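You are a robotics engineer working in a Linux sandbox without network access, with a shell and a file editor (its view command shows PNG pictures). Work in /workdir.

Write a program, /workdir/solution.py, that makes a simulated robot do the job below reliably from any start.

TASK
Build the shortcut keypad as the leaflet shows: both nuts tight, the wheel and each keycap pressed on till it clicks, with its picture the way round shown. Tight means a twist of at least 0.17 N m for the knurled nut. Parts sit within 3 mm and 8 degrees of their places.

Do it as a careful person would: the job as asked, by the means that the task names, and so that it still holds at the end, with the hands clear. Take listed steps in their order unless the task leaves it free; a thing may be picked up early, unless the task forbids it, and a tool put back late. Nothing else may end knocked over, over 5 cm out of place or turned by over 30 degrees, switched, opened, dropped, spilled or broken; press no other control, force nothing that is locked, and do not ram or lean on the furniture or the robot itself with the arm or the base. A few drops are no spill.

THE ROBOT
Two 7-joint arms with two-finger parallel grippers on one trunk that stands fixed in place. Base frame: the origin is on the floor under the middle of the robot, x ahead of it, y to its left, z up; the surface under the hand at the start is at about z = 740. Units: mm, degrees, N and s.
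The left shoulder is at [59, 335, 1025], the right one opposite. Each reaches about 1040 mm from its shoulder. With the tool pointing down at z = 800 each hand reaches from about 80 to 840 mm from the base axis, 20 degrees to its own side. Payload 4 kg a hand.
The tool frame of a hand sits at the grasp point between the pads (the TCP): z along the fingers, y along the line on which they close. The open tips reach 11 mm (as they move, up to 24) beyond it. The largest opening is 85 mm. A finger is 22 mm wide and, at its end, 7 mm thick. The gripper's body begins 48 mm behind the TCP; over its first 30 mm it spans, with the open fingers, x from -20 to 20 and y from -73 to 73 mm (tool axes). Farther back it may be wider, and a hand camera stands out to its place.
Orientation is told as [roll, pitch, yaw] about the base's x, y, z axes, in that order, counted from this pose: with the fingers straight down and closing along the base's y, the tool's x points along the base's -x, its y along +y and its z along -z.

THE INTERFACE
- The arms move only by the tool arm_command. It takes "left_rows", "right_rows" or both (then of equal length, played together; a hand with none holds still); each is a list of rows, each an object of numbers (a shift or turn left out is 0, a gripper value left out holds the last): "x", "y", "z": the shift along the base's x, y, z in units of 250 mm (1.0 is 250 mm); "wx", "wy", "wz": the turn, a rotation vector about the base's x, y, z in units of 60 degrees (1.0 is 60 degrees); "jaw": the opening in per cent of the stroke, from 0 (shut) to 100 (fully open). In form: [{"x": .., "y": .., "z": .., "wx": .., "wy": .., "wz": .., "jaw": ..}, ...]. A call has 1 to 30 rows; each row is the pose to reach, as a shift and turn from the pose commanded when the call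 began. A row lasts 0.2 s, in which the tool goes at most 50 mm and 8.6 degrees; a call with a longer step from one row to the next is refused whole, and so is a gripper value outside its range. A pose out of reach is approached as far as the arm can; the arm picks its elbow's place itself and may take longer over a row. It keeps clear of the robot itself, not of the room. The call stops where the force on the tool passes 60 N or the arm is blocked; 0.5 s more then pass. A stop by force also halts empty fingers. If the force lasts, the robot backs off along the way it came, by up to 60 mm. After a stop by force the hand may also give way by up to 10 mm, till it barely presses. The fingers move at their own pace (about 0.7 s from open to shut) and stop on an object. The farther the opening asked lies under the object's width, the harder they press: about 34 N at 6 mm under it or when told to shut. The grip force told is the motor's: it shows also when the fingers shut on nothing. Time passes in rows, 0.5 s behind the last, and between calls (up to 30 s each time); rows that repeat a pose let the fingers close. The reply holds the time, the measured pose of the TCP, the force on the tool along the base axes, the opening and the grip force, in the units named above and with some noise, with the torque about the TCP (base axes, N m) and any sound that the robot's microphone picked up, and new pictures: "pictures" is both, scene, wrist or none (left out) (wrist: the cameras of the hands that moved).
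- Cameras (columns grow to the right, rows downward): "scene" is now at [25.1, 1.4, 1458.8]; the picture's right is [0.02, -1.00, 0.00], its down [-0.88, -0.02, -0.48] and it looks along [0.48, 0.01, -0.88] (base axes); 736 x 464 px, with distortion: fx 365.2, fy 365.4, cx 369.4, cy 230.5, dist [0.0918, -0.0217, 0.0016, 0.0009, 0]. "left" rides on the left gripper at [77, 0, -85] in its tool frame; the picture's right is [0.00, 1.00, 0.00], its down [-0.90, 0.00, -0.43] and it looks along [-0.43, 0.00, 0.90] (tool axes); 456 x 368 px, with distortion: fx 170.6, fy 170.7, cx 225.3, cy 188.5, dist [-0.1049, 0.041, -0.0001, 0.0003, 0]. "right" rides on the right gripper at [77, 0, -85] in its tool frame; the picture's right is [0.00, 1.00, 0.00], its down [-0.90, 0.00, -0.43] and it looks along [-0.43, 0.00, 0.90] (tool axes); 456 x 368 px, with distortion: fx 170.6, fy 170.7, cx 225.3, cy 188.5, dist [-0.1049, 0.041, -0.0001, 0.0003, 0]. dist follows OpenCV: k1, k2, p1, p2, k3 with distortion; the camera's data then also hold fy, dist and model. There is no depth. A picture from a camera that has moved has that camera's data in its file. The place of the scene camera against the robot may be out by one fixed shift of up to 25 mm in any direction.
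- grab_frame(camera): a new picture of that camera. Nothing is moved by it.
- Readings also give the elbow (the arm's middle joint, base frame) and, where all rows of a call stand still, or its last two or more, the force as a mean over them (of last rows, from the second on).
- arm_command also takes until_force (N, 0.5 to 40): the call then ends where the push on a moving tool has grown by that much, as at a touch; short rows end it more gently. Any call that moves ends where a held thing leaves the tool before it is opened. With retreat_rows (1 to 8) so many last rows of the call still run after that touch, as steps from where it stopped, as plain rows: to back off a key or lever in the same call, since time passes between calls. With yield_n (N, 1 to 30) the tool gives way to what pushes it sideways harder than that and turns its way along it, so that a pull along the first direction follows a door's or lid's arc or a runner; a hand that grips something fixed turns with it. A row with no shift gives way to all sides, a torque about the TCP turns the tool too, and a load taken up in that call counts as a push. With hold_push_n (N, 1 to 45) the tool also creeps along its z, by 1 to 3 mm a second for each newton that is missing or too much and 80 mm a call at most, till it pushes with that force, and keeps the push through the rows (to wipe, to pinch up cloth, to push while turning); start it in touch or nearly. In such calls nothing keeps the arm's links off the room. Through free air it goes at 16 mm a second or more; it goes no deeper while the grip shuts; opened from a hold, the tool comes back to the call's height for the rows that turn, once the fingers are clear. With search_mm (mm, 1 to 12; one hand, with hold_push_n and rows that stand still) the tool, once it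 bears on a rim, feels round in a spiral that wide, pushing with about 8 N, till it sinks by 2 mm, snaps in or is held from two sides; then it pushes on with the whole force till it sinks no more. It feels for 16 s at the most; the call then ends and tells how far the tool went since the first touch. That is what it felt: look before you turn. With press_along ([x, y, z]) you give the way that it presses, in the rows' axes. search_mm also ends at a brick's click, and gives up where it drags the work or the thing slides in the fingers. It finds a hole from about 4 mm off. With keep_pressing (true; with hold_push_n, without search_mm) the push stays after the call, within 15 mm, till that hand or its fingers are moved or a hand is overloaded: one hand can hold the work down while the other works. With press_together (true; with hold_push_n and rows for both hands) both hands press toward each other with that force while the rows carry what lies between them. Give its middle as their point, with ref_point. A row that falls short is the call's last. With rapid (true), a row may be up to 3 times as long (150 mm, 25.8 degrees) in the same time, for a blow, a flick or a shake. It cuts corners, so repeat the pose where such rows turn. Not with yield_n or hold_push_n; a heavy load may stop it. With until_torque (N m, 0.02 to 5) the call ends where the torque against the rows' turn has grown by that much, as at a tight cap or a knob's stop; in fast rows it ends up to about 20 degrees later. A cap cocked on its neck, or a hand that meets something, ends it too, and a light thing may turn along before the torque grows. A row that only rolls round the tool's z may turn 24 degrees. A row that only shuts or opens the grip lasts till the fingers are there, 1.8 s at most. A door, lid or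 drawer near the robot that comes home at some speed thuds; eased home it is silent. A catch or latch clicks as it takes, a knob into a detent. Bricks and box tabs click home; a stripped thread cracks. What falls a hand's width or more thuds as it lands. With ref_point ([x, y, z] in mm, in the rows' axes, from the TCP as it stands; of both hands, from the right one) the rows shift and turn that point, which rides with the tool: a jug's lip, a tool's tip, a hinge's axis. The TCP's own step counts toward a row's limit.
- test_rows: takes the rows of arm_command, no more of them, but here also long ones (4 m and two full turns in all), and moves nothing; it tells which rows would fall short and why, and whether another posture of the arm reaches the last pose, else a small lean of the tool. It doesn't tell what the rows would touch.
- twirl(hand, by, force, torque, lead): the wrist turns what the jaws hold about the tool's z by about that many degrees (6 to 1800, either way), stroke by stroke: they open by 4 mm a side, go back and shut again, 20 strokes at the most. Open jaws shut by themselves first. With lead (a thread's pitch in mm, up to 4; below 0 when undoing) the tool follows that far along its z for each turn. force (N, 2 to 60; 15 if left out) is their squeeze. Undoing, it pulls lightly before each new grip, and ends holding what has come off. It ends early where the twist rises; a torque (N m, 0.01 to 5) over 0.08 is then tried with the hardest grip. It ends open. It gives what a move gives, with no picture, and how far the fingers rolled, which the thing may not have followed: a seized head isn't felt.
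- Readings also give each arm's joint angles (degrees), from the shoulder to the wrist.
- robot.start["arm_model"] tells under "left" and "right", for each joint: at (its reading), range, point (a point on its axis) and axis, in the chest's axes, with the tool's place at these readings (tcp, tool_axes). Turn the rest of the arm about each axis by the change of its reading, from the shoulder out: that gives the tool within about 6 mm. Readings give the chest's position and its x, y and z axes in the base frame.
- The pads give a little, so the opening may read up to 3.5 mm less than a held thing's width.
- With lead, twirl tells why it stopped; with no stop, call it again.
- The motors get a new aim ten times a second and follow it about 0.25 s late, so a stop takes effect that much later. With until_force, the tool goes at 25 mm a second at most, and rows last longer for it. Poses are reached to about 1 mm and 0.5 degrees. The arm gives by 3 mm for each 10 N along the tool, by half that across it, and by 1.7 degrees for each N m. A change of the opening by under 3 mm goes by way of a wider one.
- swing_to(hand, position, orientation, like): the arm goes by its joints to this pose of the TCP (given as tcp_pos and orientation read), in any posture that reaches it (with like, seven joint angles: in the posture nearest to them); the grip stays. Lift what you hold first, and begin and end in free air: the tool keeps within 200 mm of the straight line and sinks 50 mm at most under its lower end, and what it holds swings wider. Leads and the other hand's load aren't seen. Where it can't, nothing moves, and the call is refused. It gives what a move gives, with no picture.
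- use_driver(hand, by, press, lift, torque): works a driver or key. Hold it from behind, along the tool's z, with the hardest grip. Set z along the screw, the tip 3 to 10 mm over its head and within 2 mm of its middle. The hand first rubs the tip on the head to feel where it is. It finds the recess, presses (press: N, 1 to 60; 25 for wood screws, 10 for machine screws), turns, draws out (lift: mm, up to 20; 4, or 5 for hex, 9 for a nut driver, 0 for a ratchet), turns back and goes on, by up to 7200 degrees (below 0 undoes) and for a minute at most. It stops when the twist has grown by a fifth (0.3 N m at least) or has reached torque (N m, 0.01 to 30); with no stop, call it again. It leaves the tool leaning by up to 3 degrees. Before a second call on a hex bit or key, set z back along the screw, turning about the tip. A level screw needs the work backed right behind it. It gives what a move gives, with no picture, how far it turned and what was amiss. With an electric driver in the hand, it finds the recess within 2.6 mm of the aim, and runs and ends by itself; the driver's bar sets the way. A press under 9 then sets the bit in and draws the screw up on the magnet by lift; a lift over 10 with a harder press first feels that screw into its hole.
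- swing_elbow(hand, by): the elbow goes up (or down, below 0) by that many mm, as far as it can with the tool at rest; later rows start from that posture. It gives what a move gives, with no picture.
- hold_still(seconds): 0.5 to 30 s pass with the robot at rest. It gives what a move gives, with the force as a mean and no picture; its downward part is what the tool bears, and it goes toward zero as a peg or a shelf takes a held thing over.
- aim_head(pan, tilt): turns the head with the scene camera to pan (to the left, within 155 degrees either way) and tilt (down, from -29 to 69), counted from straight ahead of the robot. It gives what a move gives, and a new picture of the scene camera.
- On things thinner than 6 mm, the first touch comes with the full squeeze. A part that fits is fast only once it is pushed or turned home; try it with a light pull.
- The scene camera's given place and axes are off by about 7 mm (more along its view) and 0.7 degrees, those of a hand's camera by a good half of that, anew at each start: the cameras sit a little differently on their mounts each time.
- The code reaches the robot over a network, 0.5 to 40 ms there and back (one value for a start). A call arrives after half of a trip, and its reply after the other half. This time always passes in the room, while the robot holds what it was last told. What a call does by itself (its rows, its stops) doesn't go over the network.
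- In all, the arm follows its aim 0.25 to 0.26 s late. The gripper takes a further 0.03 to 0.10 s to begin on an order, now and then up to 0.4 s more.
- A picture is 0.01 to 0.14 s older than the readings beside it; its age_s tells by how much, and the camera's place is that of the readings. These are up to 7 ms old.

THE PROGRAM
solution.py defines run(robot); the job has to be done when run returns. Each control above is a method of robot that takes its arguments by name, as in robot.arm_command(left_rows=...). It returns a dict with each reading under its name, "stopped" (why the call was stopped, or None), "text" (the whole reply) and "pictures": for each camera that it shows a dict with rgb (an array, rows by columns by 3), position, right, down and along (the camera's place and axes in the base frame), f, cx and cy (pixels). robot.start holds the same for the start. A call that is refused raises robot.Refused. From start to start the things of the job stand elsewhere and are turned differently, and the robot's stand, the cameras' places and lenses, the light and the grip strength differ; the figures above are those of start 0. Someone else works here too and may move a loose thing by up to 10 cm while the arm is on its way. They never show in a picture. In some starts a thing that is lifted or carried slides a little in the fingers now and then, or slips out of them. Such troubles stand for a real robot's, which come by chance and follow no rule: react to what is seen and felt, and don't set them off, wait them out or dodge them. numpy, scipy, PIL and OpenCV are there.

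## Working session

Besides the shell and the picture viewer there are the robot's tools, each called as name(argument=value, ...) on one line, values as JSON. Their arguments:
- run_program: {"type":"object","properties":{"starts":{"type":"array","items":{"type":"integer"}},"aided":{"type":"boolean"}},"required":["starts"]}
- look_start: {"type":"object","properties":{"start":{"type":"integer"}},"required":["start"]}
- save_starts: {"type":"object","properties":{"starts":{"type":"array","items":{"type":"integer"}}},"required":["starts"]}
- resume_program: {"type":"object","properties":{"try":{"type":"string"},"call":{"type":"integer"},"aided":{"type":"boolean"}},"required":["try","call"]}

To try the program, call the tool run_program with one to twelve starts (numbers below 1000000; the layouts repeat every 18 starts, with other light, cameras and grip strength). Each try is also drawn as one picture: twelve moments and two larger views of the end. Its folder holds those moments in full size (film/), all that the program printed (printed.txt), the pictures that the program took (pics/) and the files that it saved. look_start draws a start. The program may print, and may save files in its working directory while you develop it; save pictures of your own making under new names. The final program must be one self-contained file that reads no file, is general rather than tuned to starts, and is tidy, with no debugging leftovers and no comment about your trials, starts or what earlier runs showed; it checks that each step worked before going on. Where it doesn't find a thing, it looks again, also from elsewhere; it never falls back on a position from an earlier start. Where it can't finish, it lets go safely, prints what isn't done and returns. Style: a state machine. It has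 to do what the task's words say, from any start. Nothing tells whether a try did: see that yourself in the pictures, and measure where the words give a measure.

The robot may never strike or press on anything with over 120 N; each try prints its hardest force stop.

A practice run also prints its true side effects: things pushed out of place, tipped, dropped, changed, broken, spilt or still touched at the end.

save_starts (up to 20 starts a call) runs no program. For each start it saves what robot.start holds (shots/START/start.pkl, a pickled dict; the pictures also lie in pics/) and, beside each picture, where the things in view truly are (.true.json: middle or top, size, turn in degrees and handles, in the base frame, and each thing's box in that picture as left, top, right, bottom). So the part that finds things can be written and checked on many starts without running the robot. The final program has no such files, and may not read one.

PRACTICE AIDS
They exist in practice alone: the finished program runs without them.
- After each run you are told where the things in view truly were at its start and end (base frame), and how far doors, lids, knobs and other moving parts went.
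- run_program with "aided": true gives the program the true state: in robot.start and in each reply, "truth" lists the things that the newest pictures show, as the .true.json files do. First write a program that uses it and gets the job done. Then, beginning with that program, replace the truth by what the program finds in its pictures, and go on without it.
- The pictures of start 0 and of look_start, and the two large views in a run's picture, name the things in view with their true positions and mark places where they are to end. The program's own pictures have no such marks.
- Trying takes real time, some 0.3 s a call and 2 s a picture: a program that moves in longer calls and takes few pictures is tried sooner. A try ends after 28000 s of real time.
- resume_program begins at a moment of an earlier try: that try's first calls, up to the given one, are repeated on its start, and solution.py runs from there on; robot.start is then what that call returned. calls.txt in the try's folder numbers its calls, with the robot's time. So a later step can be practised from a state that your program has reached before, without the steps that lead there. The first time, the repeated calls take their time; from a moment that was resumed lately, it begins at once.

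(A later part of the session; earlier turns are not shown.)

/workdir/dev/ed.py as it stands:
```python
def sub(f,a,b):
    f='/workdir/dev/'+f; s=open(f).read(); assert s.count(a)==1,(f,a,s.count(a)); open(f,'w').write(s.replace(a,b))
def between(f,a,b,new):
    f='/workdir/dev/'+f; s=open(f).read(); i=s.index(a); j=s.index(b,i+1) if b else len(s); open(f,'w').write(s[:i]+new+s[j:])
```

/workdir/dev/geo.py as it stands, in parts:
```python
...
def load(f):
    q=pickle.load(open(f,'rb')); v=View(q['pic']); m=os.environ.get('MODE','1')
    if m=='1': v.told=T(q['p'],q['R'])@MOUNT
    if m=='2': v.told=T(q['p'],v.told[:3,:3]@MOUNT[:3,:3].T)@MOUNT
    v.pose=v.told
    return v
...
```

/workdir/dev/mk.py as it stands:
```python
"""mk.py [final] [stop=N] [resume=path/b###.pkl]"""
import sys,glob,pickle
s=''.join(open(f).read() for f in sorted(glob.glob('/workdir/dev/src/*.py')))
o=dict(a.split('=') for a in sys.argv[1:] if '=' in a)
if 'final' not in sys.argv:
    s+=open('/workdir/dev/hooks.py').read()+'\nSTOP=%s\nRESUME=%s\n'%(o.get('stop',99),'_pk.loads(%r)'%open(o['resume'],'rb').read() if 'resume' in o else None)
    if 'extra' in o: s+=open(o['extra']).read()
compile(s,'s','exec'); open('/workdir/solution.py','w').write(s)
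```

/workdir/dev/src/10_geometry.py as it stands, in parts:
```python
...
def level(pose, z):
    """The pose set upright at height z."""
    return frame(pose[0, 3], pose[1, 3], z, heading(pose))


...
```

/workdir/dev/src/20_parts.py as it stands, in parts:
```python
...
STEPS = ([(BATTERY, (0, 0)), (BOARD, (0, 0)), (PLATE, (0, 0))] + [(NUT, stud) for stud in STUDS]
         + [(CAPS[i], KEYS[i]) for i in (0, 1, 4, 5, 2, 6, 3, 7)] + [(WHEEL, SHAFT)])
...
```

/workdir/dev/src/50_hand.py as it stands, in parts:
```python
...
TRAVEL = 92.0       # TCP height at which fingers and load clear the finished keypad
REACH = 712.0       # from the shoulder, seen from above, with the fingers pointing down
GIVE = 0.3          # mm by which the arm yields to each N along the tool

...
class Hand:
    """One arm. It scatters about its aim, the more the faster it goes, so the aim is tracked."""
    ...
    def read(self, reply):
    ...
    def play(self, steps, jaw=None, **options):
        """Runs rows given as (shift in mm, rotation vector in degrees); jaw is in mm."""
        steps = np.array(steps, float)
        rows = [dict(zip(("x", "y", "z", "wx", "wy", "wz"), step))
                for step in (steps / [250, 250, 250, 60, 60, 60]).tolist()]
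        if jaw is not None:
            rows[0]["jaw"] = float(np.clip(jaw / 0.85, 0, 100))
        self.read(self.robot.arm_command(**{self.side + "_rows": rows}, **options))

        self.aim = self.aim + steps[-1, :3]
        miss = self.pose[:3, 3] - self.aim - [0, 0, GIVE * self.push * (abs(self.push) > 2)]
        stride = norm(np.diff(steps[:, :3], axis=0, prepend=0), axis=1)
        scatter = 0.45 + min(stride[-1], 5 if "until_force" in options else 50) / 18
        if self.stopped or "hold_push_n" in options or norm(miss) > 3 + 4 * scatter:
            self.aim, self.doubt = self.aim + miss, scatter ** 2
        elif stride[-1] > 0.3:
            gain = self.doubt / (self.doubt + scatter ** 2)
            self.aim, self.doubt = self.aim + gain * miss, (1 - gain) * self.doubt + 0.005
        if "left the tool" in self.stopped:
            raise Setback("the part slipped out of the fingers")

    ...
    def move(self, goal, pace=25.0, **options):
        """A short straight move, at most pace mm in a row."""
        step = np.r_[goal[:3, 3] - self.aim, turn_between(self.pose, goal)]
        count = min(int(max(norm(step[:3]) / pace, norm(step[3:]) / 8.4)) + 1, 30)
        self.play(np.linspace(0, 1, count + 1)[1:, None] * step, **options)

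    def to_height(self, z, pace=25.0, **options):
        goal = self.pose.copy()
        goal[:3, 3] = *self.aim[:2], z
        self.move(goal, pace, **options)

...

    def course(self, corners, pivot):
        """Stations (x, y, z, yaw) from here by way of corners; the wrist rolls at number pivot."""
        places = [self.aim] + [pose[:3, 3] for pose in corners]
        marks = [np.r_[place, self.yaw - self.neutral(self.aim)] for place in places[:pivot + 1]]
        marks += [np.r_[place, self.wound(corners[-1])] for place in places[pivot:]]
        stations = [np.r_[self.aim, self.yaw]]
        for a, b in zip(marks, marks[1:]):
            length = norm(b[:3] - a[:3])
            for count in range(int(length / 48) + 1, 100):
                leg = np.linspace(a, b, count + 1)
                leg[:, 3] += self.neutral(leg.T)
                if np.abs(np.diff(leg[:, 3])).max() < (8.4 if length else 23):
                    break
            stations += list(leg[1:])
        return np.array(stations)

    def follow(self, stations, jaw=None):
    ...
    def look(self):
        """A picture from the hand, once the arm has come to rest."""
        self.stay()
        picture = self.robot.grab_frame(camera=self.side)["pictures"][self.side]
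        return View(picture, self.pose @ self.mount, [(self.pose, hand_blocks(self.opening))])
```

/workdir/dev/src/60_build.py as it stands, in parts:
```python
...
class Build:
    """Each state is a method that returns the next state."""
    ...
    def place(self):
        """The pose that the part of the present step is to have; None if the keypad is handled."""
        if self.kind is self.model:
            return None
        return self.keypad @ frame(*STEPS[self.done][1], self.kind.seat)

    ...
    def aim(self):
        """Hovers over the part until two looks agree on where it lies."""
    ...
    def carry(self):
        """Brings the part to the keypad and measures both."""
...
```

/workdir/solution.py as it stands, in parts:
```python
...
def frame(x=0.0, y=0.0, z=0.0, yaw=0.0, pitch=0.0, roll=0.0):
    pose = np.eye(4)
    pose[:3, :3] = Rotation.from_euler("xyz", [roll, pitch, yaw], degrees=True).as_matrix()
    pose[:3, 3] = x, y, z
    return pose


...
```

```bash
cd /workdir; cat > dev/lg.sh <<'EOF'
#!/bin/bash
# lg.sh run from to : call lines in a range
awk -v a=$2 -v b=$3 '{n=0; for(i=1;i<=4;i++) if(substr($i,1,1)=="#") n=substr($i,2)+0; if(n==0) n=m; m=n; if(n>=a && n<=b) print}' /workdir/runs/$1/log.txt | sed 's/^ *//; s/, /,/g; s/until_//; s/hold_push_n/hp/; s/keypad(.*//' | cut -c1-${4:-170}
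EOF
chmod +x dev/lg.sh; dev/lg.sh 019_start0 22 46; dev/lg.sh 019_start0 59 71;  dev/lg.sh 019_start0 81 99
```

```text
#22 t40 l n1 -> 496.2 165.3 79.7 y109.5 w30.9 F[0.4,-0.7,0.2] M[0.01,-0.01,0.05]   
#23 t42 l n3 force=4 -> 497.2 165.0 26.8 y109.6 w30.9 F[-0.1,-0.2,0.1] M[0.0,0.02,0.01]   
#24 t43 l n1 jaw=0 -> 497.2 165.1 26.8 y109.6 w21.9 F[0.5,-0.2,0.7] M[0.01,0.01,0.02]   | battery [ -0.2   0.9 -20.8] y110 tilt0 g34
#25 t44 l n3 -> 498.1 165.8 91.7 y109.6 w21.9 F[0.1,0.3,0.3] M[-0.03,0.05,-0.04]   | battery [ -0.1   1.2 -20.7] y110 tilt0 g34
GRASP done=0 #25 t44 battery left turn=0 part(496.2 165.9 0.0 y109.7) 
#26 t48 l n10 -> 454.5 -84.0 92.2 y176.2 w21.9 F[0.0,-0.1,0.1] M[0.02,-0.02,0.05]   | battery [ -1.5   0.  -21.2] y176 tilt0 g33
#27 t50 l n1 -> 454.2 -84.6 92.0 y176.2 w21.9 F[0.3,-1.1,-0.1] M[0.0,0.0,0.02]   | battery [ -1.2  -0.4 -21. ] y176 tilt0 g34
CARRY done=0 #28 t50 battery left turn=0 part(496.2 165.9 0.0 y109.7) 
#29 t51 l n2 -> 497.7 -83.1 91.8 y176.1 w21.9 F[-0.3,-0.2,-0.5] M[-0.01,-0.03,0.02]   | battery [ -0.7   0.1 -20.8] y176 tilt0 g34
#30 t54 l n3 force=3 -> 498.9 -84.2 36.8 y176.6 w21.9 F[0.2,0.5,0.5] M[0.01,0.02,-0.01]  as was asked; the commanded pose now lies on  | case [  1.1   1.2 -15.8] y-4 tilt
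#31 t55 l n2 -> 499.1 -83.5 50.1 y176.7 w21.9 F[-0.1,0.0,0.1] M[-0.01,-0.02,0.0]   | battery [ -1.1   0.5 -21.1] y177 tilt0 g34
#32 t56 l n1 -> 501.0 -83.4 50.5 y176.2 w21.9 F[0.6,0.4,0.4] M[0.02,0.02,-0.03]   | battery [ -1.    0.4 -20.5] y176 tilt0 g34
#33 t57 l n1 force=3 -> 501.0 -83.0 35.5 y176.2 w21.9 F[-0.5,-0.5,0.0] M[-0.04,-0.02,0.04]  as was asked; the commanded pose now lies on  | case [ -1.    0.  -14.5] y-4 t
#34 t58 l n2 -> 501.5 -82.6 50.2 y176.2 w21.9 F[0.8,1.4,0.1] M[-0.01,-0.01,0.0]   | battery [ -1.5  -0.4 -21.2] y176 tilt0 g33
#35 t59 l n1 -> 500.2 -83.7 49.6 y176.7 w21.9 F[-0.1,0.2,-0.8] M[0.01,0.02,-0.01]   | battery [ -1.2  -0.3 -20.6] y177 tilt0 g34
#36 t60 l n1 force=3 -> 498.6 -84.3 36.7 y176.4 w21.9 F[0.2,-0.1,-0.3] M[0.01,0.02,0.01]  as was asked; the commanded pose now lies on  | case [  0.4   1.3 -15.7] y-4 til
#37 t61 l n2 -> 499.1 -83.4 50.2 y176.4 w21.9 F[0.2,0.7,-0.2] M[0.0,0.03,-0.04]   | battery [ -1.1   0.4 -21.2] y176 tilt0 g34
#38 t62 l n1 -> 501.6 -83.5 50.5 y176.4 w21.9 F[-0.7,0.2,0.3] M[0.04,0.02,0.02]   | battery [ -1.6  -0.5 -20.5] y176 tilt0 g34
#39 t63 l n1 force=3 -> 500.8 -83.4 36.1 y176.4 w21.9 F[-0.8,-1.1,0.5] M[0.0,0.01,0.01]  as was asked; the commanded pose now lies on  | case [ -1.8   0.4 -15.1] y-4 tilt
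#40 t64 l n2 -> 501.4 -83.7 50.6 y176.4 w21.9 F[0.2,-1.0,0.6] M[0.0,0.03,0.0]   | battery [ -1.4  -0.3 -20.6] y176 tilt0 g34
#41 t65 l n1 -> 500.4 -84.8 50.3 y176.4 w21.9 F[0.8,0.4,-0.1] M[0.0,0.0,0.0]   | battery [ -1.4  -0.2 -21.3] y176 tilt0 g34
#42 t66 l n1 force=3 -> 500.7 -84.1 36.1 y176.4 w21.9 F[0.0,-0.3,0.1] M[0.0,-0.01,-0.02]  as was asked; the commanded pose now lies on  | case [ -1.7   1.1 -15.1] y-4 til
#43 t67 l n2 -> 501.8 -84.3 49.6 y176.4 w21.9 F[0.3,-0.7,-0.3] M[0.01,0.04,0.01]   | battery [ -0.8   0.3 -20.6] y176 tilt0 g34
#44 t68 l n1 -> 500.7 -83.6 49.3 y176.3 w21.9 F[0.6,0.7,-0.6] M[0.0,-0.02,0.0]   | battery [ -0.7   0.6 -21.3] y176 tilt0 g34
#45 t70 l n1 force=3 -> 499.8 -82.9 34.0 y176.4 w21.9 F[0.1,0.5,0.2] M[0.0,0.0,-0.02]  as was asked; the commanded pose now lies on  | case [ -0.8  -0.1 -13. ] y-4 tilt0 
#46 t71 l n1 jaw=31 -> 499.8 -82.9 34.0 y176.4 w30.8 F[0.6,0.8,0.1] M[0.02,0.02,0.0]   
LAY_IN done=0 #46 t71 battery left turn=0 part(496.2 165.9 0.0 y109.7) 
#59 t90 l n1 -> 566.7 140.8 79.9 y90.5 w56.7 F[0.8,-0.7,0.3] M[0.03,0.02,0.01]   
#60 t93 l n3 force=4 -> 567.3 140.9 24.1 y90.5 w56.7 F[1.2,0.7,-0.1] M[0.0,-0.04,-0.03]   
#61 t94 l n1 jaw=0 -> 567.2 140.9 24.2 y90.5 w47.9 F[-0.6,0.3,-0.7] M[-0.05,-0.01,-0.03]   | board [ -0.2  -3.9 -13.2] y-89 tilt0 g33
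#62 t95 l n3 -> 566.1 139.8 92.1 y90.5 w47.9 F[0.7,-0.8,-0.2] M[-0.01,0.02,0.0]   | board [ -0.1  -3.8 -13.1] y-89 tilt0 g33
GRASP done=1 #62 t95 board left turn=180 part(566.4 136.8 0.0 y-89.4) 
#63 t98 l n7 -> 550.7 0.4 94.7 y-3.5 w47.9 F[1.4,-0.9,-1.2] M[-0.01,0.04,-0.01]   | board [ -3.7   0.6 -13.7] y177 tilt1 g34
#64 t98 l n1 -> 550.2 0.3 95.0 y-3.4 w47.9 F[0.0,0.2,-0.4] M[-0.01,-0.01,-0.02]   | board [ -4.2   0.7 -13. ] y177 tilt0 g33
#66 t100 l n5 -> 540.5 -169.8 90.3 y-4.0 w47.9 F[-0.4,-0.1,-0.7] M[0.0,-0.02,-0.01]   | board [ -4.5  -0.2 -13.3] y176 tilt0 g34
#67 t101 l n1 -> 540.6 -169.6 91.2 y-4.0 w47.9 F[0.0,0.0,-0.4] M[-0.01,0.0,0.04]   | board [ -3.6   0.6 -13.2] y176 tilt0 g34
CARRY done=1 #68 t101 board left turn=180 part(566.4 136.8 0.0 y-89.4) 
#69 t104 l n4 -> 502.8 -83.4 91.1 y-3.9 w47.9 F[-0.3,-0.6,-0.8] M[0.01,0.01,0.0]   | board [ -3.8   0.4 -13.1] y176 tilt0 g33
#70 t107 l n3 force=3 -> 503.5 -83.7 43.3 y-3.4 w47.9 F[-0.2,0.5,-0.2] M[0.02,0.08,0.01]  as was asked; the commanded pose now lies on  | board [ -3.5  -0.3 -13.3] y177 t
#71 t108 l n1 jaw=57 -> 503.5 -83.8 43.2 y-3.5 w57.5 F[-0.8,-0.1,0.2] M[-0.02,0.0,-0.03]   
LAY_IN done=1 #71 t108 board left turn=180 part(566.4 136.8 0.0 y-89.4) 
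#81 t123 l n1 -> 670.0 203.0 80.0 y91.7 w67.2 F[0.2,-0.2,0.4] M[0.05,0.01,-0.01]   
#82 t126 l n3 force=4 -> 667.7 204.4 20.6 y91.7 w66.9 F[-0.4,-0.1,-0.3] M[-0.01,0.02,0.0]   
#83 t128 l n1 jaw=0 -> 668.2 204.6 21.5 y91.6 w57.8 F[-1.8,0.9,3.4] M[-0.16,-0.07,-0.02]   | plate [  0.8  -1.6 -17.5] y92 tilt0 g34
#84 t129 l n3 -> 668.0 202.7 93.3 y91.6 w57.8 F[0.6,-0.7,-0.8] M[-0.01,0.02,-0.02]   | plate [  0.   -1.7 -17.3] y92 tilt0 g34
GRASP done=2 #84 t129 plate left turn=0 part(669.2 202.9 0.0 y91.7) 
#85 t133 l n15 -> 450.3 -167.0 92.9 y176.2 w57.8 F[0.4,0.2,-1.3] M[0.02,0.02,-0.01]   | plate [  1.7   0.  -17.9] y176 tilt0 g34
#86 t134 l n1 -> 450.2 -166.9 92.7 y176.4 w57.8 F[0.1,0.1,-0.2] M[0.01,0.01,0.02]   | plate [  1.8  -0.1 -17.7] y176 tilt0 g34
#88 t136 l n5 -> 459.8 5.2 94.5 y176.3 w57.8 F[-0.1,0.1,-0.1] M[0.05,-0.04,0.03]   | plate [  1.2  -0.2 -17.5] y176 tilt0 g33
#89 t137 l n1 -> 460.3 5.7 94.1 y176.8 w57.8 F[0.0,-0.3,-1.3] M[-0.03,0.0,0.01]   | plate [  1.7   0.3 -17.1] y177 tilt0 g34
CARRY done=2 #90 t137 plate left turn=0 part(669.2 202.9 0.0 y91.7) 
#91 t139 l n4 -> 498.8 -82.1 93.2 y176.4 w57.8 F[0.8,0.4,-1.3] M[-0.03,0.0,-0.01]   | plate [  1.2   0.1 -17.2] y176 tilt1 g34
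#92 t141 l n3 force=3 -> 498.7 -82.2 63.3 y176.4 w57.8 F[0.2,-0.1,-0.7] M[-0.01,0.02,-0.03]  as was asked; the commanded pose now lies on  | plate [  1.3   0.2 -17.3] y17
#93 t142 l n1 -> 499.5 -82.9 69.0 y176.4 w57.8 F[0.0,-0.1,-1.1] M[-0.03,0.02,0.04]   | plate [  1.5  -0.1 -18. ] y176 tilt0 g34
#94 t142 l n1 -> 497.2 -85.1 68.9 y176.4 w57.8 F[-0.4,0.6,-0.2] M[0.05,-0.01,-0.03]   | plate [  1.8   0.1 -17.9] y176 tilt0 g34
#95 t144 l n2 force=3 -> 496.0 -85.2 63.5 y176.4 w57.8 F[0.1,0.6,0.2] M[-0.03,-0.15,0.04]  as was asked; the commanded pose now lies on  | plate [  2.    0.2 -17.5] y176 
#96 t144 l n1 -> 496.5 -84.9 67.6 y176.4 w57.8 F[-0.2,0.0,0.3] M[0.02,0.0,0.04]   | plate [  1.5  -0.1 -17.6] y176 tilt0 g34
#97 t145 l n1 -> 498.2 -83.9 67.5 y176.4 w57.8 F[-0.2,0.8,-0.6] M[-0.01,0.0,0.0]   | plate [  1.8  -0.1 -17.5] y176 tilt0 g34
#98 t147 l n2 force=3 -> 497.6 -83.7 42.7 y176.3 w57.8 F[0.2,0.5,-0.4] M[-0.06,0.06,-0.04]  as was asked; the commanded pose now lies on  | plate [  1.4  -0.3 -17.7] y176
#99 t148 l n1 jaw=67 -> 497.6 -83.7 42.6 y176.3 w66.5 F[0.2,-0.2,0.0] M[-0.02,0.0,-0.01]   
LAY_IN done=2 #99 t148 plate left turn=0 part(669.2 202.9 0.0 y91.7) 
```

```bash
cd /workdir; dev/lg.sh 019_start0 202 228 150; echo ...; dev/lg.sh 019_start0 262 292 150
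```

```text
#202 t279 l n1 -> 473.6 59.7 80.3 y29.7 w32.1 F[-0.5,0.0,-0.3] M[-0.04,0.03,0.04]   
#203 t281 l n3 force=4 -> 473.8 59.0 27.7 y30.2 w32.1 F[-0.5,0.0,-0.1] M[0.03,0.03,-0.01]   
#204 t282 l n1 jaw=0 -> 473.6 59.6 27.9 y30.3 w22.9 F[0.5,0.0,0.3] M[0.01,0.0,0.01]   | nut [  0.4   0.4 -19.9] y-157 tilt2 g34
#205 t283 l n3 -> 474.4 58.5 93.6 y30.3 w22.9 F[0.1,-0.4,-0.5] M[-0.03,-0.02,-0.04]   | nut [  0.6   0.5 -19.6] y-157 tilt2 g34
GRASP done=3 #205 t283 nut left turn=30 part(473.5 59.6 0.0 y0.0) 
#206 t287 l n10 -> 455.5 -80.5 92.1 y176.1 w22.9 F[1.2,0.3,-0.8] M[-0.05,0.02,0.02]   | nut [ -0.5   0.5 -20.1] y-12 tilt2 g33
#207 t287 l n1 -> 455.3 -80.8 92.3 y176.1 w22.9 F[0.1,-0.2,0.2] M[0.0,0.02,-0.01]   | nut [ -0.3  -0.2 -20.3] y-12 tilt2 g34
CARRY done=3 #208 t287 nut left turn=30 part(473.5 59.6 0.0 y0.0) 
#209 t290 l n6 -> 581.9 -89.2 92.4 y176.6 w22.9 F[-0.3,-0.4,-1.1] M[-0.02,0.02,0.02]   | nut [  0.1   0.2 -20.4] y-11 tilt1 g34
#210 t292 l n2 force=3 -> 582.3 -88.1 62.6 y176.1 w22.9 F[-0.2,0.7,0.4] M[-0.05,-0.02,0.02]  as was asked; the commanded pose now lies on  | nut [ -0.
#211 t293 l n5 hp=4 -> 582.3 -88.1 62.6 y176.1 w22.9 F[-1.6,2.0,4.4] M[-0.06,0.02,0.04]   | nut [ -0.3   0.1 -19.6] y-12 tilt0 g33
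#212 t294 l n1 -> 582.3 -88.1 62.6 y176.1 w22.9 F[2.7,-0.3,1.7] M[-0.09,0.02,0.02]   | nut [ -0.3   0.1 -19.6] y-12 tilt0 g34
#213 t295 l n1 jaw=32 -> 581.1 -88.2 61.3 y176.1 w31.6 F[0.5,-0.1,0.3] M[-0.01,0.01,0.01]   
START_NUT done=3 #213 t295 nut left turn=30 part(582.3 -88.1 34.7 y146.1) 
#214 t296 l n3 -> 582.0 -88.5 61.1 y-133.9 w31.6 F[0.7,-0.3,-0.4] M[-0.02,0.01,0.02]   
#215 t297 l n1 -> 582.2 -88.2 60.8 y-133.8 w31.6 F[0.4,-0.3,0.5] M[-0.03,0.0,0.01]   
#216 t298 l n1 jaw=0 -> 582.1 -88.1 61.0 y-133.8 w22.8 F[-1.0,0.7,-0.4] M[0.0,-0.01,-0.03]   | nut [ -0.1   0.1 -18. ] y-12 tilt0 g34
#217 t299 l n2 hp=5 -> 582.1 -88.1 60.9 y-133.8 w22.8 F[-2.5,1.1,6.4] M[0.05,0.09,0.01]   | nut [ -0.1   0.1 -17.9] y-12 tilt0 g34
#218 t306 l n13 hp=5 torque=0.13 -> 582.1 -87.8 60.2 y-28.9 w22.8 F[-2.6,2.4,6.4] M[0.07,0.09,0.0]   | nut [ -0.1  -0.2 -18.2] y92 tilt0 g34
RUN_DOWN done=3 #218 t306 nut left turn=30 part(582.3 -88.1 33.9 y146.1) 
#219 t307 l n1 -> 582.1 -87.8 60.2 y-28.9 w22.8 F[-1.8,1.8,2.7] M[0.04,0.05,0.05]   | nut [ -0.1  -0.2 -18.2] y92 tilt0 g34
#220 t308 l n1 jaw=32 -> 582.1 -87.9 58.7 y-28.9 w32.1 F[0.7,1.1,0.0] M[0.02,0.02,0.01]   
#221 t313 l n12 -> 581.5 -87.8 58.0 y-133.6 w32.1 F[0.1,-0.4,-0.2] M[0.0,-0.02,-0.04]   
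#222 t313 l n1 -> 582.3 -87.6 60.0 y-134.2 w32.1 F[-0.7,0.4,-0.3] M[-0.02,0.0,0.01]   
#223 t314 l n1 jaw=0 -> 582.3 -87.7 59.9 y-134.2 w22.5 F[0.7,-0.5,0.0] M[-0.03,0.01,0.0]   | nut [ -0.3  -0.3 -17.9] y92 tilt0 g34
#224 t315 l n2 hp=5 -> 582.3 -87.7 59.9 y-134.2 w22.5 F[-1.5,1.3,7.0] M[0.05,0.01,0.01]   | nut [ -0.3  -0.3 -17.9] y92 tilt0 g34
#225 t322 l n13 hp=5 torque=0.13 -> 581.9 -87.9 59.3 y-29.2 w22.5 F[-2.0,1.2,5.5] M[0.05,0.08,0.03]   | nut [  0.1  -0.1 -18.3] y-163 tilt0 g34
RUN_DOWN done=3 #225 t322 nut left turn=30 part(582.3 -88.1 33.3 y146.1) 
#226 t323 l n1 -> 581.9 -87.9 59.3 y-29.1 w22.5 F[-0.2,0.1,2.3] M[0.0,0.03,0.04]   | nut [  0.1  -0.1 -18.3] y-163 tilt0 g34
#227 t324 l n1 jaw=32 -> 581.7 -87.8 57.1 y-29.2 w31.3 F[-0.5,-0.1,-0.1] M[0.0,0.0,0.0]   
#228 t329 l n12 -> 582.1 -87.9 57.1 y-133.8 w31.3 F[0.2,0.3,-0.4] M[0.04,-0.01,0.0]   
...
#262 t407 l n1 jaw=32 -> 583.6 -87.5 52.4 y-29.0 w31.5 F[-0.2,0.9,-0.4] M[-0.01,0.05,0.01]   
#263 t412 l n12 -> 584.0 -87.6 53.4 y-133.8 w31.5 F[-0.5,-0.2,-0.9] M[0.0,-0.03,-0.01]   
#264 t413 l n2 -> 582.7 -87.0 55.0 y-134.0 w31.5 F[-0.2,-0.8,-0.6] M[0.0,-0.02,-0.01]   
#265 t414 l n1 jaw=0 -> 583.1 -87.3 55.0 y-134.0 w22.2 F[1.7,-0.5,0.6] M[-0.01,-0.02,-0.02]   | nut [ -0.1   0.3 -17. ] y3 tilt0 g34
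#266 t414 l n2 hp=5 -> 583.2 -87.3 55.0 y-134.0 w22.2 F[-1.9,1.5,5.8] M[0.0,-0.02,0.0]   | nut [ -0.2   0.3 -17. ] y3 tilt0 g34
#267 t422 l n29 hp=5 torque=0.13 -> 582.8 -86.9 54.2 y-28.8 w22.2 F[-0.5,2.1,5.9] M[0.08,0.09,-0.02]   | nut [  0.2  -0.1 -17.2] y108 tilt0 g34
RUN_DOWN done=3 #267 t422 nut left turn=30 part(582.3 -88.1 27.4 y146.1) 
#268 t422 l n1 -> 582.8 -86.9 54.2 y-28.8 w22.2 F[-0.7,1.0,3.1] M[0.05,-0.04,0.02]   | nut [  0.2  -0.1 -17.2] y108 tilt0 g34
#269 t423 l n1 jaw=31 -> 582.5 -87.3 52.5 y-29.2 w31.2 F[0.5,0.1,2.2] M[0.05,0.02,0.03]   
#270 t428 l n12 -> 583.0 -87.3 52.5 y-133.6 w31.2 F[0.0,0.3,0.9] M[-0.04,-0.04,0.03]   
#271 t429 l n1 -> 581.7 -88.8 53.2 y-133.9 w31.2 F[0.7,-0.1,-0.2] M[0.04,-0.02,0.0]   
#272 t430 l n1 jaw=0 -> 581.6 -88.7 53.5 y-133.9 w22.9 F[-0.4,-0.3,-0.3] M[0.01,-0.03,-0.02]   | nut [  1.4   1.7 -16.5] y108 tilt0 g34
#273 t431 l n2 hp=5 -> 581.6 -88.7 53.5 y-133.9 w22.9 F[-3.7,2.5,5.9] M[0.04,0.03,0.02]   | nut [  1.4   1.7 -16.5] y108 tilt0 g34
#274 t435 l n29 hp=5 torque=0.13 -> 583.4 -87.4 53.2 y98.2 w22.9 F[-0.7,0.5,0.1] M[-0.04,0.0,-0.03] eft hand): the torque grew by the amount aske  | n
RUN_DOWN done=3 #274 t435 nut left turn=30 part(582.3 -88.1 27.1 y146.1) 
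#275 t436 l n1 jaw=32 -> 583.4 -87.4 53.2 y98.3 w31.3 F[0.2,-0.9,0.0] M[0.01,-0.01,0.0]   
#276 t439 l n6 -> 584.2 -88.5 53.9 y-133.5 w31.3 F[-0.5,-0.2,0.4] M[0.05,0.0,-0.01]   
#277 t440 l n2 -> 582.8 -88.2 54.1 y-134.2 w31.3 F[-1.2,-0.4,-0.6] M[-0.01,-0.01,0.03]   
#278 t441 l n1 jaw=0 -> 582.9 -88.0 54.3 y-134.1 w22.7 F[1.6,-0.1,-1.5] M[-0.01,0.04,0.02]   | nut [  0.1   0.  -17.3] y-20 tilt0 g34
#279 t442 l n3 hp=6 -> 582.9 -88.0 54.2 y-134.1 w22.7 F[-1.9,2.1,6.4] M[0.1,0.06,0.02]   | nut [  0.1   0.  -17.2] y-20 tilt0 g33
#280 t444 l n8 hp=6 torque=0.2 -> 582.9 -88.0 54.1 y-143.9 w22.7 F[-0.2,1.4,0.3] M[0.06,0.05,-0.08] eft hand): the torque grew by the amount aske  | n
#281 t445 l n3 hp=6 -> 582.9 -88.0 54.1 y-143.8 w22.7 F[-2.5,1.8,6.6] M[0.05,0.11,-0.02]   | nut [  0.1   0.  -17.1] y-29 tilt0 g34
#282 t447 l n8 hp=6 torque=0.26 -> 582.6 -88.4 53.1 y-167.4 w22.3 F[-3.0,2.0,5.7] M[0.07,0.07,0.05]   | nut [  0.4   0.4 -16.1] y-35 tilt0 g34
TIGHTEN done=3 #282 t447 nut left turn=30 part(582.3 -88.1 27.1 y146.1) 
#283 t448 l n1 -> 582.6 -88.4 53.1 y-167.4 w22.3 F[-2.3,1.0,3.0] M[0.01,0.07,0.1]   | nut [  0.4   0.4 -16.1] y-35 tilt0 g33
#284 t450 l n1 jaw=31 -> 582.6 -88.4 53.1 y-167.4 w31.0 F[0.6,-0.2,0.0] M[-0.02,0.01,0.01]   
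#285 t451 l n2 -> 582.9 -88.2 52.4 y-134.2 w31.0 F[0.6,0.4,2.9] M[0.05,0.05,0.01]   
#286 t452 l n2 -> 582.8 -87.9 53.1 y-133.8 w31.0 F[-0.9,0.5,-0.4] M[0.01,0.02,-0.03]   
#287 t453 l n1 jaw=0 -> 583.0 -88.1 53.4 y-133.8 w22.7 F[0.4,0.4,-0.9] M[0.08,0.09,-0.08]   | nut [  0.    0.1 -16.4] y-35 tilt0 g34
#288 t454 l n2 hp=5 -> 583.1 -88.1 53.4 y-133.8 w22.7 F[-2.1,0.9,5.1] M[0.05,0.04,-0.04]   | nut [ -0.1   0.1 -16.4] y-35 tilt0 g33
#289 t455 l n29 hp=5 torque=0.13 -> 583.3 -88.1 53.1 y-138.2 w22.3 F[1.1,0.8,0.1] M[-0.03,0.03,-0.12] eft hand): the torque grew by the amount aske  |
RUN_DOWN done=3 #289 t455 nut left turn=30 part(582.3 -88.1 26.8 y146.1) 
#290 t456 l n1 jaw=31 -> 583.1 -88.2 53.0 y-138.1 w31.4 F[0.3,0.5,-0.5] M[0.0,0.0,-0.01]   
#291 t456 l n1 -> 583.1 -88.3 53.0 y-133.7 w31.4 F[-1.0,0.7,-0.4] M[0.01,-0.01,-0.03]   
#292 t457 l n1 -> 581.8 -87.9 54.0 y-133.7 w31.4 F[-0.2,0.4,-1.2] M[0.0,0.01,0.01]   
```

```bash
cd /workdir/dev; cat > exp.py <<'EOF'

def run(robot):
    np.set_printoptions(precision=2,suppress=True,linewidth=200)
    h=Hand(robot,'left'); r=Hand(robot,'right'); rng=np.random.default_rng(0)
    r.follow(r.course([r.rest],0))
    h.follow(h.course([frame(450,0,160,150)],0))
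    def d(step,n,**k):
        a=h.pose[:3,3].copy(); h.play(np.linspace(0,1,n+1)[1:,None]*np.r_[step,0,0,0],**k); return h.pose[:3,3]-a-step
    for L,n in ((.2,1),(.3,1),(.45,1),(.7,1),(1,1),(1,4),(1,10),(1,25),(3,3),(3,15)):
        E=[]
        for i in range(10):
            if i%2==0: d(np.array([0,0,5*(-1)**(i//2)]),1)
            a=rng.uniform(0,7); E.append(d(L*np.array([np.cos(a),np.sin(a),0]),n))
        E=np.array(E); print(L,n,'first',np.sqrt((E[::2]**2).mean(0)),'second',np.sqrt((E[1::2]**2).mean(0)))
    for i in range(4):
        print('push',d(np.zeros(3),3,hold_push_n=(1,2,3,3)[i])); d(np.array([0,0,15]),3)
EOF
cat src/[1-4]*.py src/50_hand.py exp.py > ../solution.py
```

```text
(no output)
```

run_program(starts=[0], aided=true)

```text
start 0: the program ran to its end; ended at 231 s after 160 calls; force stops 0; side effects: none; picture: runs/020_start0/film.png
truly, at the start (base frame, mm): keypad case middle [500.0, -83.0, 761.0], turned -4.0 degrees; flat battery middle [496.0, 166.0, 746.0], turned 110.0 degrees; switch board middle [566.0, 137.0, 751.0], turned -89.0 degrees; key plate middle [669.0, 203.0, 744.0], turned 92.0 degrees; knurled nut middle [474.0, 60.0, 748.0], turned -157.0 degrees; knurled nut middle [508.0, -169.0, 748.0], turned -50.0 degrees; red keycap middle [606.0, -236.0, 746.0], turned 51.0 degrees; green keycap middle [359.0, -98.0, 746.0], turned -152.0 degrees; yellow keycap middle [351.0, -209.0, 746.0], turned -79.0 degrees; blue keycap middle [651.0, 5.0, 746.0], turned -149.0 degrees; white keycap middle [423.0, 63.0, 746.0], turned 81.0 degrees; black keycap middle [543.0, -9.0, 746.0], turned -55.0 degrees; orange keycap middle [432.0, -239.0, 746.0], turned 169.0 degrees; purple keycap middle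 [396.0, -298.0, 746.0], turned -163.0 degrees; keypad wheel middle [369.0, 81.0, 748.0], turned 106.0 degrees; keypad leaflet middle [841.0, -25.0, 873.0], turned -89.0 degrees
truly, at the end (base frame, mm): keypad case middle [500.0, -83.0, 761.0], turned -4.0 degrees; flat battery middle [496.0, 166.0, 746.0], turned 110.0 degrees; switch board middle [566.0, 137.0, 751.0], turned -89.0 degrees; key plate middle [669.0, 203.0, 744.0], turned 92.0 degrees; knurled nut middle [474.0, 60.0, 748.0], turned -157.0 degrees; knurled nut middle [508.0, -169.0, 748.0], turned -50.0 degrees; red keycap middle [606.0, -236.0, 746.0], turned 51.0 degrees; green keycap middle [359.0, -98.0, 746.0], turned -152.0 degrees; yellow keycap middle [351.0, -209.0, 746.0], turned -79.0 degrees; blue keycap middle [651.0, 5.0, 746.0], turned -149.0 degrees; white keycap middle [423.0, 63.0, 746.0], turned 81.0 degrees; black keycap middle [543.0, -9.0, 746.0], turned -55.0 degrees; orange keycap middle [432.0, -239.0, 746.0], turned 169.0 degrees; purple keycap middle [396.0, -298.0, 746.0], turned -163.0 degrees; keypad wheel middle [369.0, 81.0, 748.0], turned 106.0 degrees; putty eraser middle [498.0, -610.0, 749.0], turned -98.0 degrees
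0.2 1 first [0.55 0.19 0.25] second [0.47 0.3  0.56]
0.3 1 first [0.48 0.58 0.45] second [0.49 0.35 0.45]
0.45 1 first [0.3  0.34 0.33] second [0.61 0.38 0.06]
0.7 1 first [0.58 0.38 0.34] second [0.55 0.43 0.13]
1 1 first [0.69 0.59 0.46] second [0.56 0.65 0.36]
1 4 first [0.56 0.36 0.55] second [0.21 0.6  0.19]
1 10 first [0.96 0.56 0.72] second [1.14 0.44 0.24]
1 25 first [0.78 0.56 0.55] second [0.76 0.29 0.14]
3 3 first [0.75 0.38 0.17] second [0.5  0.8  0.23]
3 15 first [0.85 0.41 0.81] second [0.87 0.52 0.26]
push [-0.4  0.1 -1.3]
push [ 0.1  0.2 -2.3]
push [-0.4 -0.3 -4. ]
push [-0.3  0.1 -4.1]
```

```bash
cd /workdir/dev; grep -o 'stopped[^"]*lies on[^"]*' ../runs/*/printed.txt ../runs/019_start0/calls.txt | head -1 | cut -c1-300; python3 - <<'EOF'
from ed import *
sub('src/50_hand.py','GIVE = 0.3 ','GIVE = 0.5 ')
between('src/50_hand.py','''        stride = norm(np.diff''','''        if "left the tool"''','''        stride = norm(np.diff(steps[:, :3], axis=0, prepend=0), axis=1)[-1]
        scatter = 0.45 + min(stride, 8 if "until_force" in options else 50) / 18
        if "until_force" in options and self.stopped or "hold_push_n" in options:
            self.aim[2], miss[2] = self.aim[2] + miss[2], 0
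        if "the measured one" in self.stopped or norm(miss) > 3 + 4 * scatter:
            self.aim, self.doubt = self.aim + miss, scatter ** 2
        elif stride > 0.3 and "hold_push_n" not in options:
            gain = self.doubt / (self.doubt + scatter ** 2)
            self.aim, self.doubt = self.aim + gain * miss, (1 - gain) * self.doubt + 0.005
''')
sub('src/50_hand.py','''    def course''','''    def stir(self, radius, force):
        """Pushes lightly and rubs round in a spiral, out and back, so that a part finds its way in."""
        phase = np.linspace(0, 1, 31)[1:]
        spiral = radius * np.sin(np.pi * phase) * np.exp(8j * np.pi * phase)
        self.play(np.c_[spiral.real, spiral.imag, np.zeros((30, 4))], hold_push_n=force)

    def course''')
EOF
cat > exp.py <<'EOF'

def _go(b):
    h=b.hand; sp=b.robot
    b.kind=STEPS[b.done][0]; k=b.kind; b.held=np.array(HELD); b.keypad=frame(*KP); entry=ENTRY
    h.look()
    for i,(r,a) in enumerate([(0,0)]*3+[(1.3,a) for a in (0,90,200,300)]+[(2,a) for a in (45,180,270)]):
        g=b.place()@frame(r*np.cos(a/57.3),r*np.sin(a/57.3),yaw=(0,0,0.5)[i%3])@inv(b.held); z=lambda e:level(g,e-b.held[2,3])
        H=lambda:round((h.pose@b.held)[2,3],1)
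        h.move(level(g,h.aim[2])); h.move(z(entry+3),until_force=3); h.move(z(entry-3),pace=1,until_force=2)
        o=[r,a,(h.pose-g)[:2,3],H(),bool(h.stopped)]
        if H()>entry-1.2:
            h.stir(1.8,1.5); o+=['stir',H(),h.push]
        h.move(z(k.seat-2),pace=3,until_force=3); o+=[H()]
        T={t['name'].split()[1]:t for t in sp.last['truth']}
        o+=[T[k.name]['tilt'],T['case']['centre'][:2]]
        print(*o)
        h.to_height(entry+5-b.held[2,3],pace=3); h.to_height(TRAVEL); b.turn=TURN; b.carry()
Build.run=_go
EOF
cat > mkexp.py <<'EOF'
import sys,pickle,os
run,v,bb,entry,turn=sys.argv[1:6]
q=pickle.load(open(f'../runs/{run}/{v}_carry.pkl','rb'))
open('/tmp/x.py','w').write(open('exp.py').read()+f'\nHELD={q["held"].tolist()}\nKP=({sys.argv[6]})\nENTRY={entry}\nTURN={turn}\n')
os.system(f'python3 mk.py resume=../runs/{run}/{bb}.pkl extra=/tmp/x.py')
EOF
ls ../runs/019_start0/b*.pkl | head -6; python3 mkexp.py 019_start0 v028 b017 9.3 0 499.3,-83.5,0,176.4
```

```text
../runs/006_start0/printed.txt:stopped in row 22 (left hand): the force on the tool changed by as much as was asked; the commanded pose now lies on the row's line, as far along as the tool got [
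../runs/019_start0/b000.pkl
../runs/019_start0/b015.pkl
../runs/019_start0/b017.pkl
../runs/019_start0/b050.pkl
../runs/019_start0/b075.pkl
../runs/019_start0/b103.pkl
```

resume_program(try="runs/019_start0", call=28, aided=true)

```text
start 0: the program ran to its end; ended at 205 s after 100 calls; force stops 0; side effects: kp battery is still touched; picture: runs/021_start0/film.png
truly, at the start (base frame, mm): keypad case middle [500.0, -83.0, 761.0], turned -4.0 degrees; flat battery middle [496.0, 166.0, 746.0], turned 110.0 degrees; switch board middle [566.0, 137.0, 751.0], turned -89.0 degrees; key plate middle [669.0, 203.0, 744.0], turned 92.0 degrees; knurled nut middle [474.0, 60.0, 748.0], turned -157.0 degrees; knurled nut middle [508.0, -169.0, 748.0], turned -50.0 degrees; red keycap middle [606.0, -236.0, 746.0], turned 51.0 degrees; green keycap middle [359.0, -98.0, 746.0], turned -152.0 degrees; yellow keycap middle [351.0, -209.0, 746.0], turned -79.0 degrees; blue keycap middle [651.0, 5.0, 746.0], turned -149.0 degrees; white keycap middle [423.0, 63.0, 746.0], turned 81.0 degrees; black keycap middle [543.0, -9.0, 746.0], turned -55.0 degrees; orange keycap middle [432.0, -239.0, 746.0], turned 169.0 degrees; purple keycap middle [396.0, -298.0, 746.0], turned -163.0 degrees; keypad wheel middle [369.0, 81.0, 748.0], turned 106.0 degrees; keypad leaflet middle [841.0, -25.0, 873.0], turned -89.0 degrees
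truly, at the end (base frame, mm): keypad case middle [499.0, -80.0, 761.0], turned -1.0 degrees; flat battery middle [452.0, -78.0, 811.0], turned 179.0 degrees; switch board middle [566.0, 137.0, 751.0], turned -89.0 degrees; key plate middle [669.0, 203.0, 744.0], turned 92.0 degrees; knurled nut middle [474.0, 60.0, 748.0], turned -157.0 degrees; knurled nut middle [508.0, -169.0, 748.0], turned -50.0 degrees; red keycap middle [606.0, -236.0, 746.0], turned 51.0 degrees; green keycap middle [359.0, -98.0, 746.0], turned -152.0 degrees; yellow keycap middle [351.0, -209.0, 746.0], turned -79.0 degrees; blue keycap middle [651.0, 5.0, 746.0], turned -149.0 degrees; white keycap middle [423.0, 63.0, 746.0], turned 81.0 degrees; black keycap middle [543.0, -9.0, 746.0], turned -55.0 degrees; orange keycap middle [432.0, -239.0, 746.0], turned 169.0 degrees; purple keycap middle [396.0, -298.0, 746.0], turned -163.0 degrees; keypad wheel middle [369.0, 81.0, 748.0], turned 106.0 degrees; putty eraser middle [498.0, -610.0, 749.0], turned -98.0 degrees
0 0 [1.1 1.2] 9.5 True stir 7.3 2.1 7.3 0 [501.0, -82.0]
0 0 [-0.3 -0.1] 7.3 True 7.3 0 [500.0, -82.0]
0 0 [-0.6 -0.1] 8.8 True stir 7.3 2.5 7.3 0 [499.0, -82.0]
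1.3 0 [ 0.5 -0.3] 7.2 True 7.2 0 [500.0, -82.0]
1.3 90 [0.1 1. ] 9.1 True stir 7.3 -0.2 7.3 0 [498.0, -83.0]
1.3 200 [-1.3  0.1] 8.5 True stir 7.3 2.4 7.3 0 [498.0, -83.0]
1.3 300 [ 0.  -0.7] 7.3 True 7.2 0 [498.0, -83.0]
2 45 [-0.3 -0.4] 10.2 True stir 9.8 2.5 9.8 0 [498.0, -82.0]
2 180 [-0.9 -0.4] 9.9 True stir 7.3 2.8 7.3 0 [499.0, -82.0]
2 270 [-0.6 -1.3] 9.1 True stir 7.1 -1.0 7.1 0 [499.0, -80.0]
```

```bash
cd /workdir/dev; python3 mkexp.py 019_start0 v090 b075 42.5 0 499.6,-83.5,0,176.4
```

```text
(no output)
```

resume_program(try="runs/019_start0", call=90, aided=true)

```text
start 0: the program ran to its end; ended at 151 s after 8 calls; force stops 0; side effects: kp plate is still touched; picture: runs/022_start0/film.png
truly, at the start (base frame, mm): keypad case middle [500.0, -83.0, 761.0], turned -4.0 degrees; flat battery middle [496.0, 166.0, 746.0], turned 110.0 degrees; switch board middle [566.0, 137.0, 751.0], turned -89.0 degrees; key plate middle [669.0, 203.0, 744.0], turned 92.0 degrees; knurled nut middle [474.0, 60.0, 748.0], turned -157.0 degrees; knurled nut middle [508.0, -169.0, 748.0], turned -50.0 degrees; red keycap middle [606.0, -236.0, 746.0], turned 51.0 degrees; green keycap middle [359.0, -98.0, 746.0], turned -152.0 degrees; yellow keycap middle [351.0, -209.0, 746.0], turned -79.0 degrees; blue keycap middle [651.0, 5.0, 746.0], turned -149.0 degrees; white keycap middle [423.0, 63.0, 746.0], turned 81.0 degrees; black keycap middle [543.0, -9.0, 746.0], turned -55.0 degrees; orange keycap middle [432.0, -239.0, 746.0], turned 169.0 degrees; purple keycap middle [396.0, -298.0, 746.0], turned -163.0 degrees; keypad wheel middle [369.0, 81.0, 748.0], turned 106.0 degrees; keypad leaflet middle [841.0, -25.0, 873.0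], turned -89.0 degrees
truly, at the end (base frame, mm): keypad case middle [499.0, -85.0, 761.0], turned -4.0 degrees; switch board middle [499.0, -85.0, 770.0], turned 176.0 degrees; key plate middle [499.0, -84.0, 765.0], turned 176.0 degrees; knurled nut middle [474.0, 60.0, 748.0], turned -157.0 degrees; knurled nut middle [508.0, -169.0, 748.0], turned -50.0 degrees; red keycap middle [606.0, -236.0, 746.0], turned 51.0 degrees; green keycap middle [359.0, -98.0, 746.0], turned -152.0 degrees; yellow keycap middle [351.0, -209.0, 746.0], turned -79.0 degrees; blue keycap middle [651.0, 5.0, 746.0], turned -149.0 degrees; white keycap middle [423.0, 63.0, 746.0], turned 81.0 degrees; orange keycap middle [432.0, -239.0, 746.0], turned 169.0 degrees; purple keycap middle [396.0, -298.0, 746.0], turned -163.0 degrees; keypad wheel middle [369.0, 81.0, 748.0], turned 106.0 degrees; keypad leaflet middle [841.0, -25.0, 873.0], turned -89.0 degrees; putty eraser middle [498.0, -610.0, 749.0], turned -98.0 degrees; pastels middle [598.0, -600.0, 750.0], turned -84.0 degrees
Traceback (most recent call last):
  File "solution.py", line 1271, in run
    try: b.run()
         ~~~~~^^
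  File "solution.py", line 1289, in _go
    T={t['name'].split()[1]:t for t in sp.last['truth']}
       ~~~~~~~~~~~~~~~~~^^^
IndexError: list index out of range
```

```bash
cd /workdir/dev; sed -i "s/split()\[1\]/split()[-1]/" exp.py; python3 mkexp.py 019_start0 v090 b075 42.5 0 499.6,-83.5,0,176.4; ./lg.sh 021_start0 2 7 130;  ./lg.sh 021_start0 66 77 130; grep CARRY ../runs/021_start0/log.txt | sed 's/.*keypad//' | tr '\n' ' '
```

```text
#3 t52 l n2 -> 501.1 -83.7 90.7 y176.2 w22.1 F[-0.6,-0.2,1.2] M[0.0,-0.05,0.02]   | battery [ -1.1  -0.3 -20.7] y176 tilt0 g34
#4 t55 l n3 force=3 -> 500.0 -81.4 38.4 y176.7 w22.1 F[0.7,-0.8,-1.0] M[0.01,0.01,-0.02]   | case [  0.   -1.6 -17.4] y-4 tilt0 g3
#5 t57 l n6 force=2 -> 501.5 -82.4 36.3 y176.6 w22.1 F[-1.1,0.1,0.2] M[0.0,0.01,0.0]  as was asked; the commanded pose now lies on
#6 t63 l n30 hp=1.5 -> 502.0 -82.0 34.1 y176.6 w22.1 F[0.2,0.0,2.1] M[-0.09,0.0,0.01]   | case [ -1.    0.  -13.1] y-3 tilt0 g34
#7 t64 l n1 force=3 -> 502.0 -82.0 34.1 y176.2 w22.1 F[0.5,0.2,4.0] M[-0.03,-0.02,-0.01]   | case [ -1.    0.  -13.1] y-3 tilt0 g3
#66 t153 l n3 -> 497.2 -82.6 92.3 y177.9 w22.1 F[-0.6,0.2,-0.3] M[0.02,-0.02,0.01]   | battery [ -1.2   0.6 -21.3] y178 tilt0 g34
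#67 t154 l n2 -> 452.1 -80.4 91.3 y178.3 w22.1 F[-0.3,-0.2,-1.1] M[0.0,0.01,-0.01]   | battery [ -1.1   0.4 -21.3] y178 tilt0 g33
#68 t154 l n1 -> 452.5 -80.2 91.1 y178.3 w22.1 F[0.0,-0.1,-0.4] M[-0.01,-0.02,0.02]   | battery [ -1.5   0.2 -21.1] y178 tilt0 g33
CARRY done=0 #69 t154 battery left turn=0 partNone 
#70 t156 l n2 -> 497.4 -83.9 90.4 y177.7 w22.1 F[0.1,0.1,-1.0] M[-0.01,-0.03,-0.06]   | battery [ -1.4  -0.1 -20.4] y178 tilt0 g34
#71 t158 l n3 force=3 -> 497.6 -83.0 37.1 y177.7 w22.1 F[0.1,0.6,0.1] M[0.0,0.04,-0.02]   | case [  0.4   1.  -16.1] y-2 tilt0 g34
#72 t160 l n6 force=2 -> 497.4 -83.5 37.0 y178.1 w22.1 F[0.7,0.8,0.9] M[0.01,0.0,-0.01]  as was asked; the commanded pose now lies
#73 t166 l n30 hp=1.5 -> 497.7 -83.0 36.6 y178.0 w22.1 F[3.1,1.1,2.5] M[0.05,-0.01,0.0]   | case [  0.3   1.  -15.6] y-2 tilt0 g34
#74 t167 l n2 force=3 -> 497.8 -83.0 36.6 y178.0 w22.1 F[0.8,0.7,2.0] M[0.03,-0.03,-0.02]  as was asked; the commanded pose now li
#75 t168 l n2 -> 496.9 -83.0 40.8 y178.0 w22.1 F[0.0,0.1,0.0] M[-0.02,0.0,-0.02]   | case [  1.1   1.  -19.8] y-2 tilt0 g35
#76 t169 l n3 -> 497.8 -84.2 94.0 y178.0 w22.1 F[0.0,0.5,-0.9] M[-0.01,0.04,-0.03]   | battery [ -0.8   0.2 -21. ] y178 tilt0 g34
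#77 t170 l n2 -> 453.8 -80.6 93.7 y178.0 w22.1 F[0.4,0.2,0.6] M[-0.04,0.01,-0.02]   | battery [ -0.8  -0.4 -20.7] y178 tilt0 g34
(500.2 -82.3 0.0 y176.5) cpu0.5 (500.3 -82.3 0.0 y176.5) cpu0.5 (499.8 -82.5 0.0 y176.9) cpu0.4 (498.8 -82.4 0.0 y177.1) cpu0.4 (497.7 -83.6 0.0 y177.3) cpu0.4 (498.3 -82.7 0.0 y177.9) cpu0.4 (498.1 -81.7 0.0 y177.9) cpu0.4 (498.0 -81.8 0.0 y178.0) cpu0.4 (498.8 -81.8 0.0 y178.5) cpu0.4 (498.7 -80.4 0.0 y178.6) cpu0.4 
```

resume_program(try="runs/019_start0", call=90, aided=true)

```text
start 0: the program ran to its end; ended at 332 s after 129 calls; force stops 0; side effects: kp plate is still touched; picture: runs/023_start0/film.png
truly, at the start (base frame, mm): keypad case middle [500.0, -83.0, 761.0], turned -4.0 degrees; flat battery middle [496.0, 166.0, 746.0], turned 110.0 degrees; switch board middle [566.0, 137.0, 751.0], turned -89.0 degrees; key plate middle [669.0, 203.0, 744.0], turned 92.0 degrees; knurled nut middle [474.0, 60.0, 748.0], turned -157.0 degrees; knurled nut middle [508.0, -169.0, 748.0], turned -50.0 degrees; red keycap middle [606.0, -236.0, 746.0], turned 51.0 degrees; green keycap middle [359.0, -98.0, 746.0], turned -152.0 degrees; yellow keycap middle [351.0, -209.0, 746.0], turned -79.0 degrees; blue keycap middle [651.0, 5.0, 746.0], turned -149.0 degrees; white keycap middle [423.0, 63.0, 746.0], turned 81.0 degrees; black keycap middle [543.0, -9.0, 746.0], turned -55.0 degrees; orange keycap middle [432.0, -239.0, 746.0], turned 169.0 degrees; purple keycap middle [396.0, -298.0, 746.0], turned -163.0 degrees; keypad wheel middle [369.0, 81.0, 748.0], turned 106.0 degrees; keypad leaflet middle [841.0, -25.0, 873.0], turned -89.0 degrees
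truly, at the end (base frame, mm): keypad case middle [498.0, -85.0, 761.0], turned -2.0 degrees; switch board middle [498.0, -85.0, 770.0], turned 178.0 degrees; key plate middle [458.0, 0.0, 818.0], turned 178.0 degrees; knurled nut middle [474.0, 60.0, 748.0], turned -157.0 degrees; knurled nut middle [508.0, -169.0, 748.0], turned -50.0 degrees; red keycap middle [606.0, -236.0, 746.0], turned 51.0 degrees; green keycap middle [359.0, -98.0, 746.0], turned -152.0 degrees; yellow keycap middle [351.0, -209.0, 746.0], turned -79.0 degrees; blue keycap middle [651.0, 5.0, 746.0], turned -149.0 degrees; white keycap middle [423.0, 63.0, 746.0], turned 81.0 degrees; black keycap middle [543.0, -9.0, 746.0], turned -55.0 degrees; orange keycap middle [432.0, -239.0, 746.0], turned 169.0 degrees; purple keycap middle [396.0, -298.0, 746.0], turned -163.0 degrees; keypad wheel middle [369.0, 81.0, 748.0], turned 106.0 degrees; putty eraser middle [498.0, -610.0, 749.0], turned -98.0 degrees; keypad leaflet middle [841.0, -25.0, 873.0], turned -89.0 degrees
0 0 [-1.1 -2.2] 42.4 True stir 37.4 -0.9 21.2 0 [499.0, -84.0]
0 0 [-0.2 -0. ] 39.3 False 21.1 0 [499.0, -84.0]
0 0 [0.4 0.1] 39.8 False 21.0 0 [499.0, -84.0]
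1.3 0 [-0.  -1.1] 42.1 True stir 42.2 0.8 42.2 0 [499.0, -85.0]
1.3 90 [0.6 0.2] 41.8 True stir 32.3 -0.4 21.0 0 [499.0, -87.0]
1.3 200 [ 0.1 -0.2] 39.7 False 21.1 0 [499.0, -87.0]
1.3 300 [ 0.3 -0.5] 38.6 False 21.0 0 [499.0, -87.0]
2 45 [-0.1 -0.4] 42.1 True stir 41.8 0.2 41.0 0 [497.0, -87.0]
2 180 [ 0.9 -0.2] 42.0 True stir 29.5 0.0 21.2 0 [499.0, -87.0]
2 270 [-0.7  0.3] 42.0 True stir 28.1 -1.5 21.1 0 [498.0, -85.0]
```

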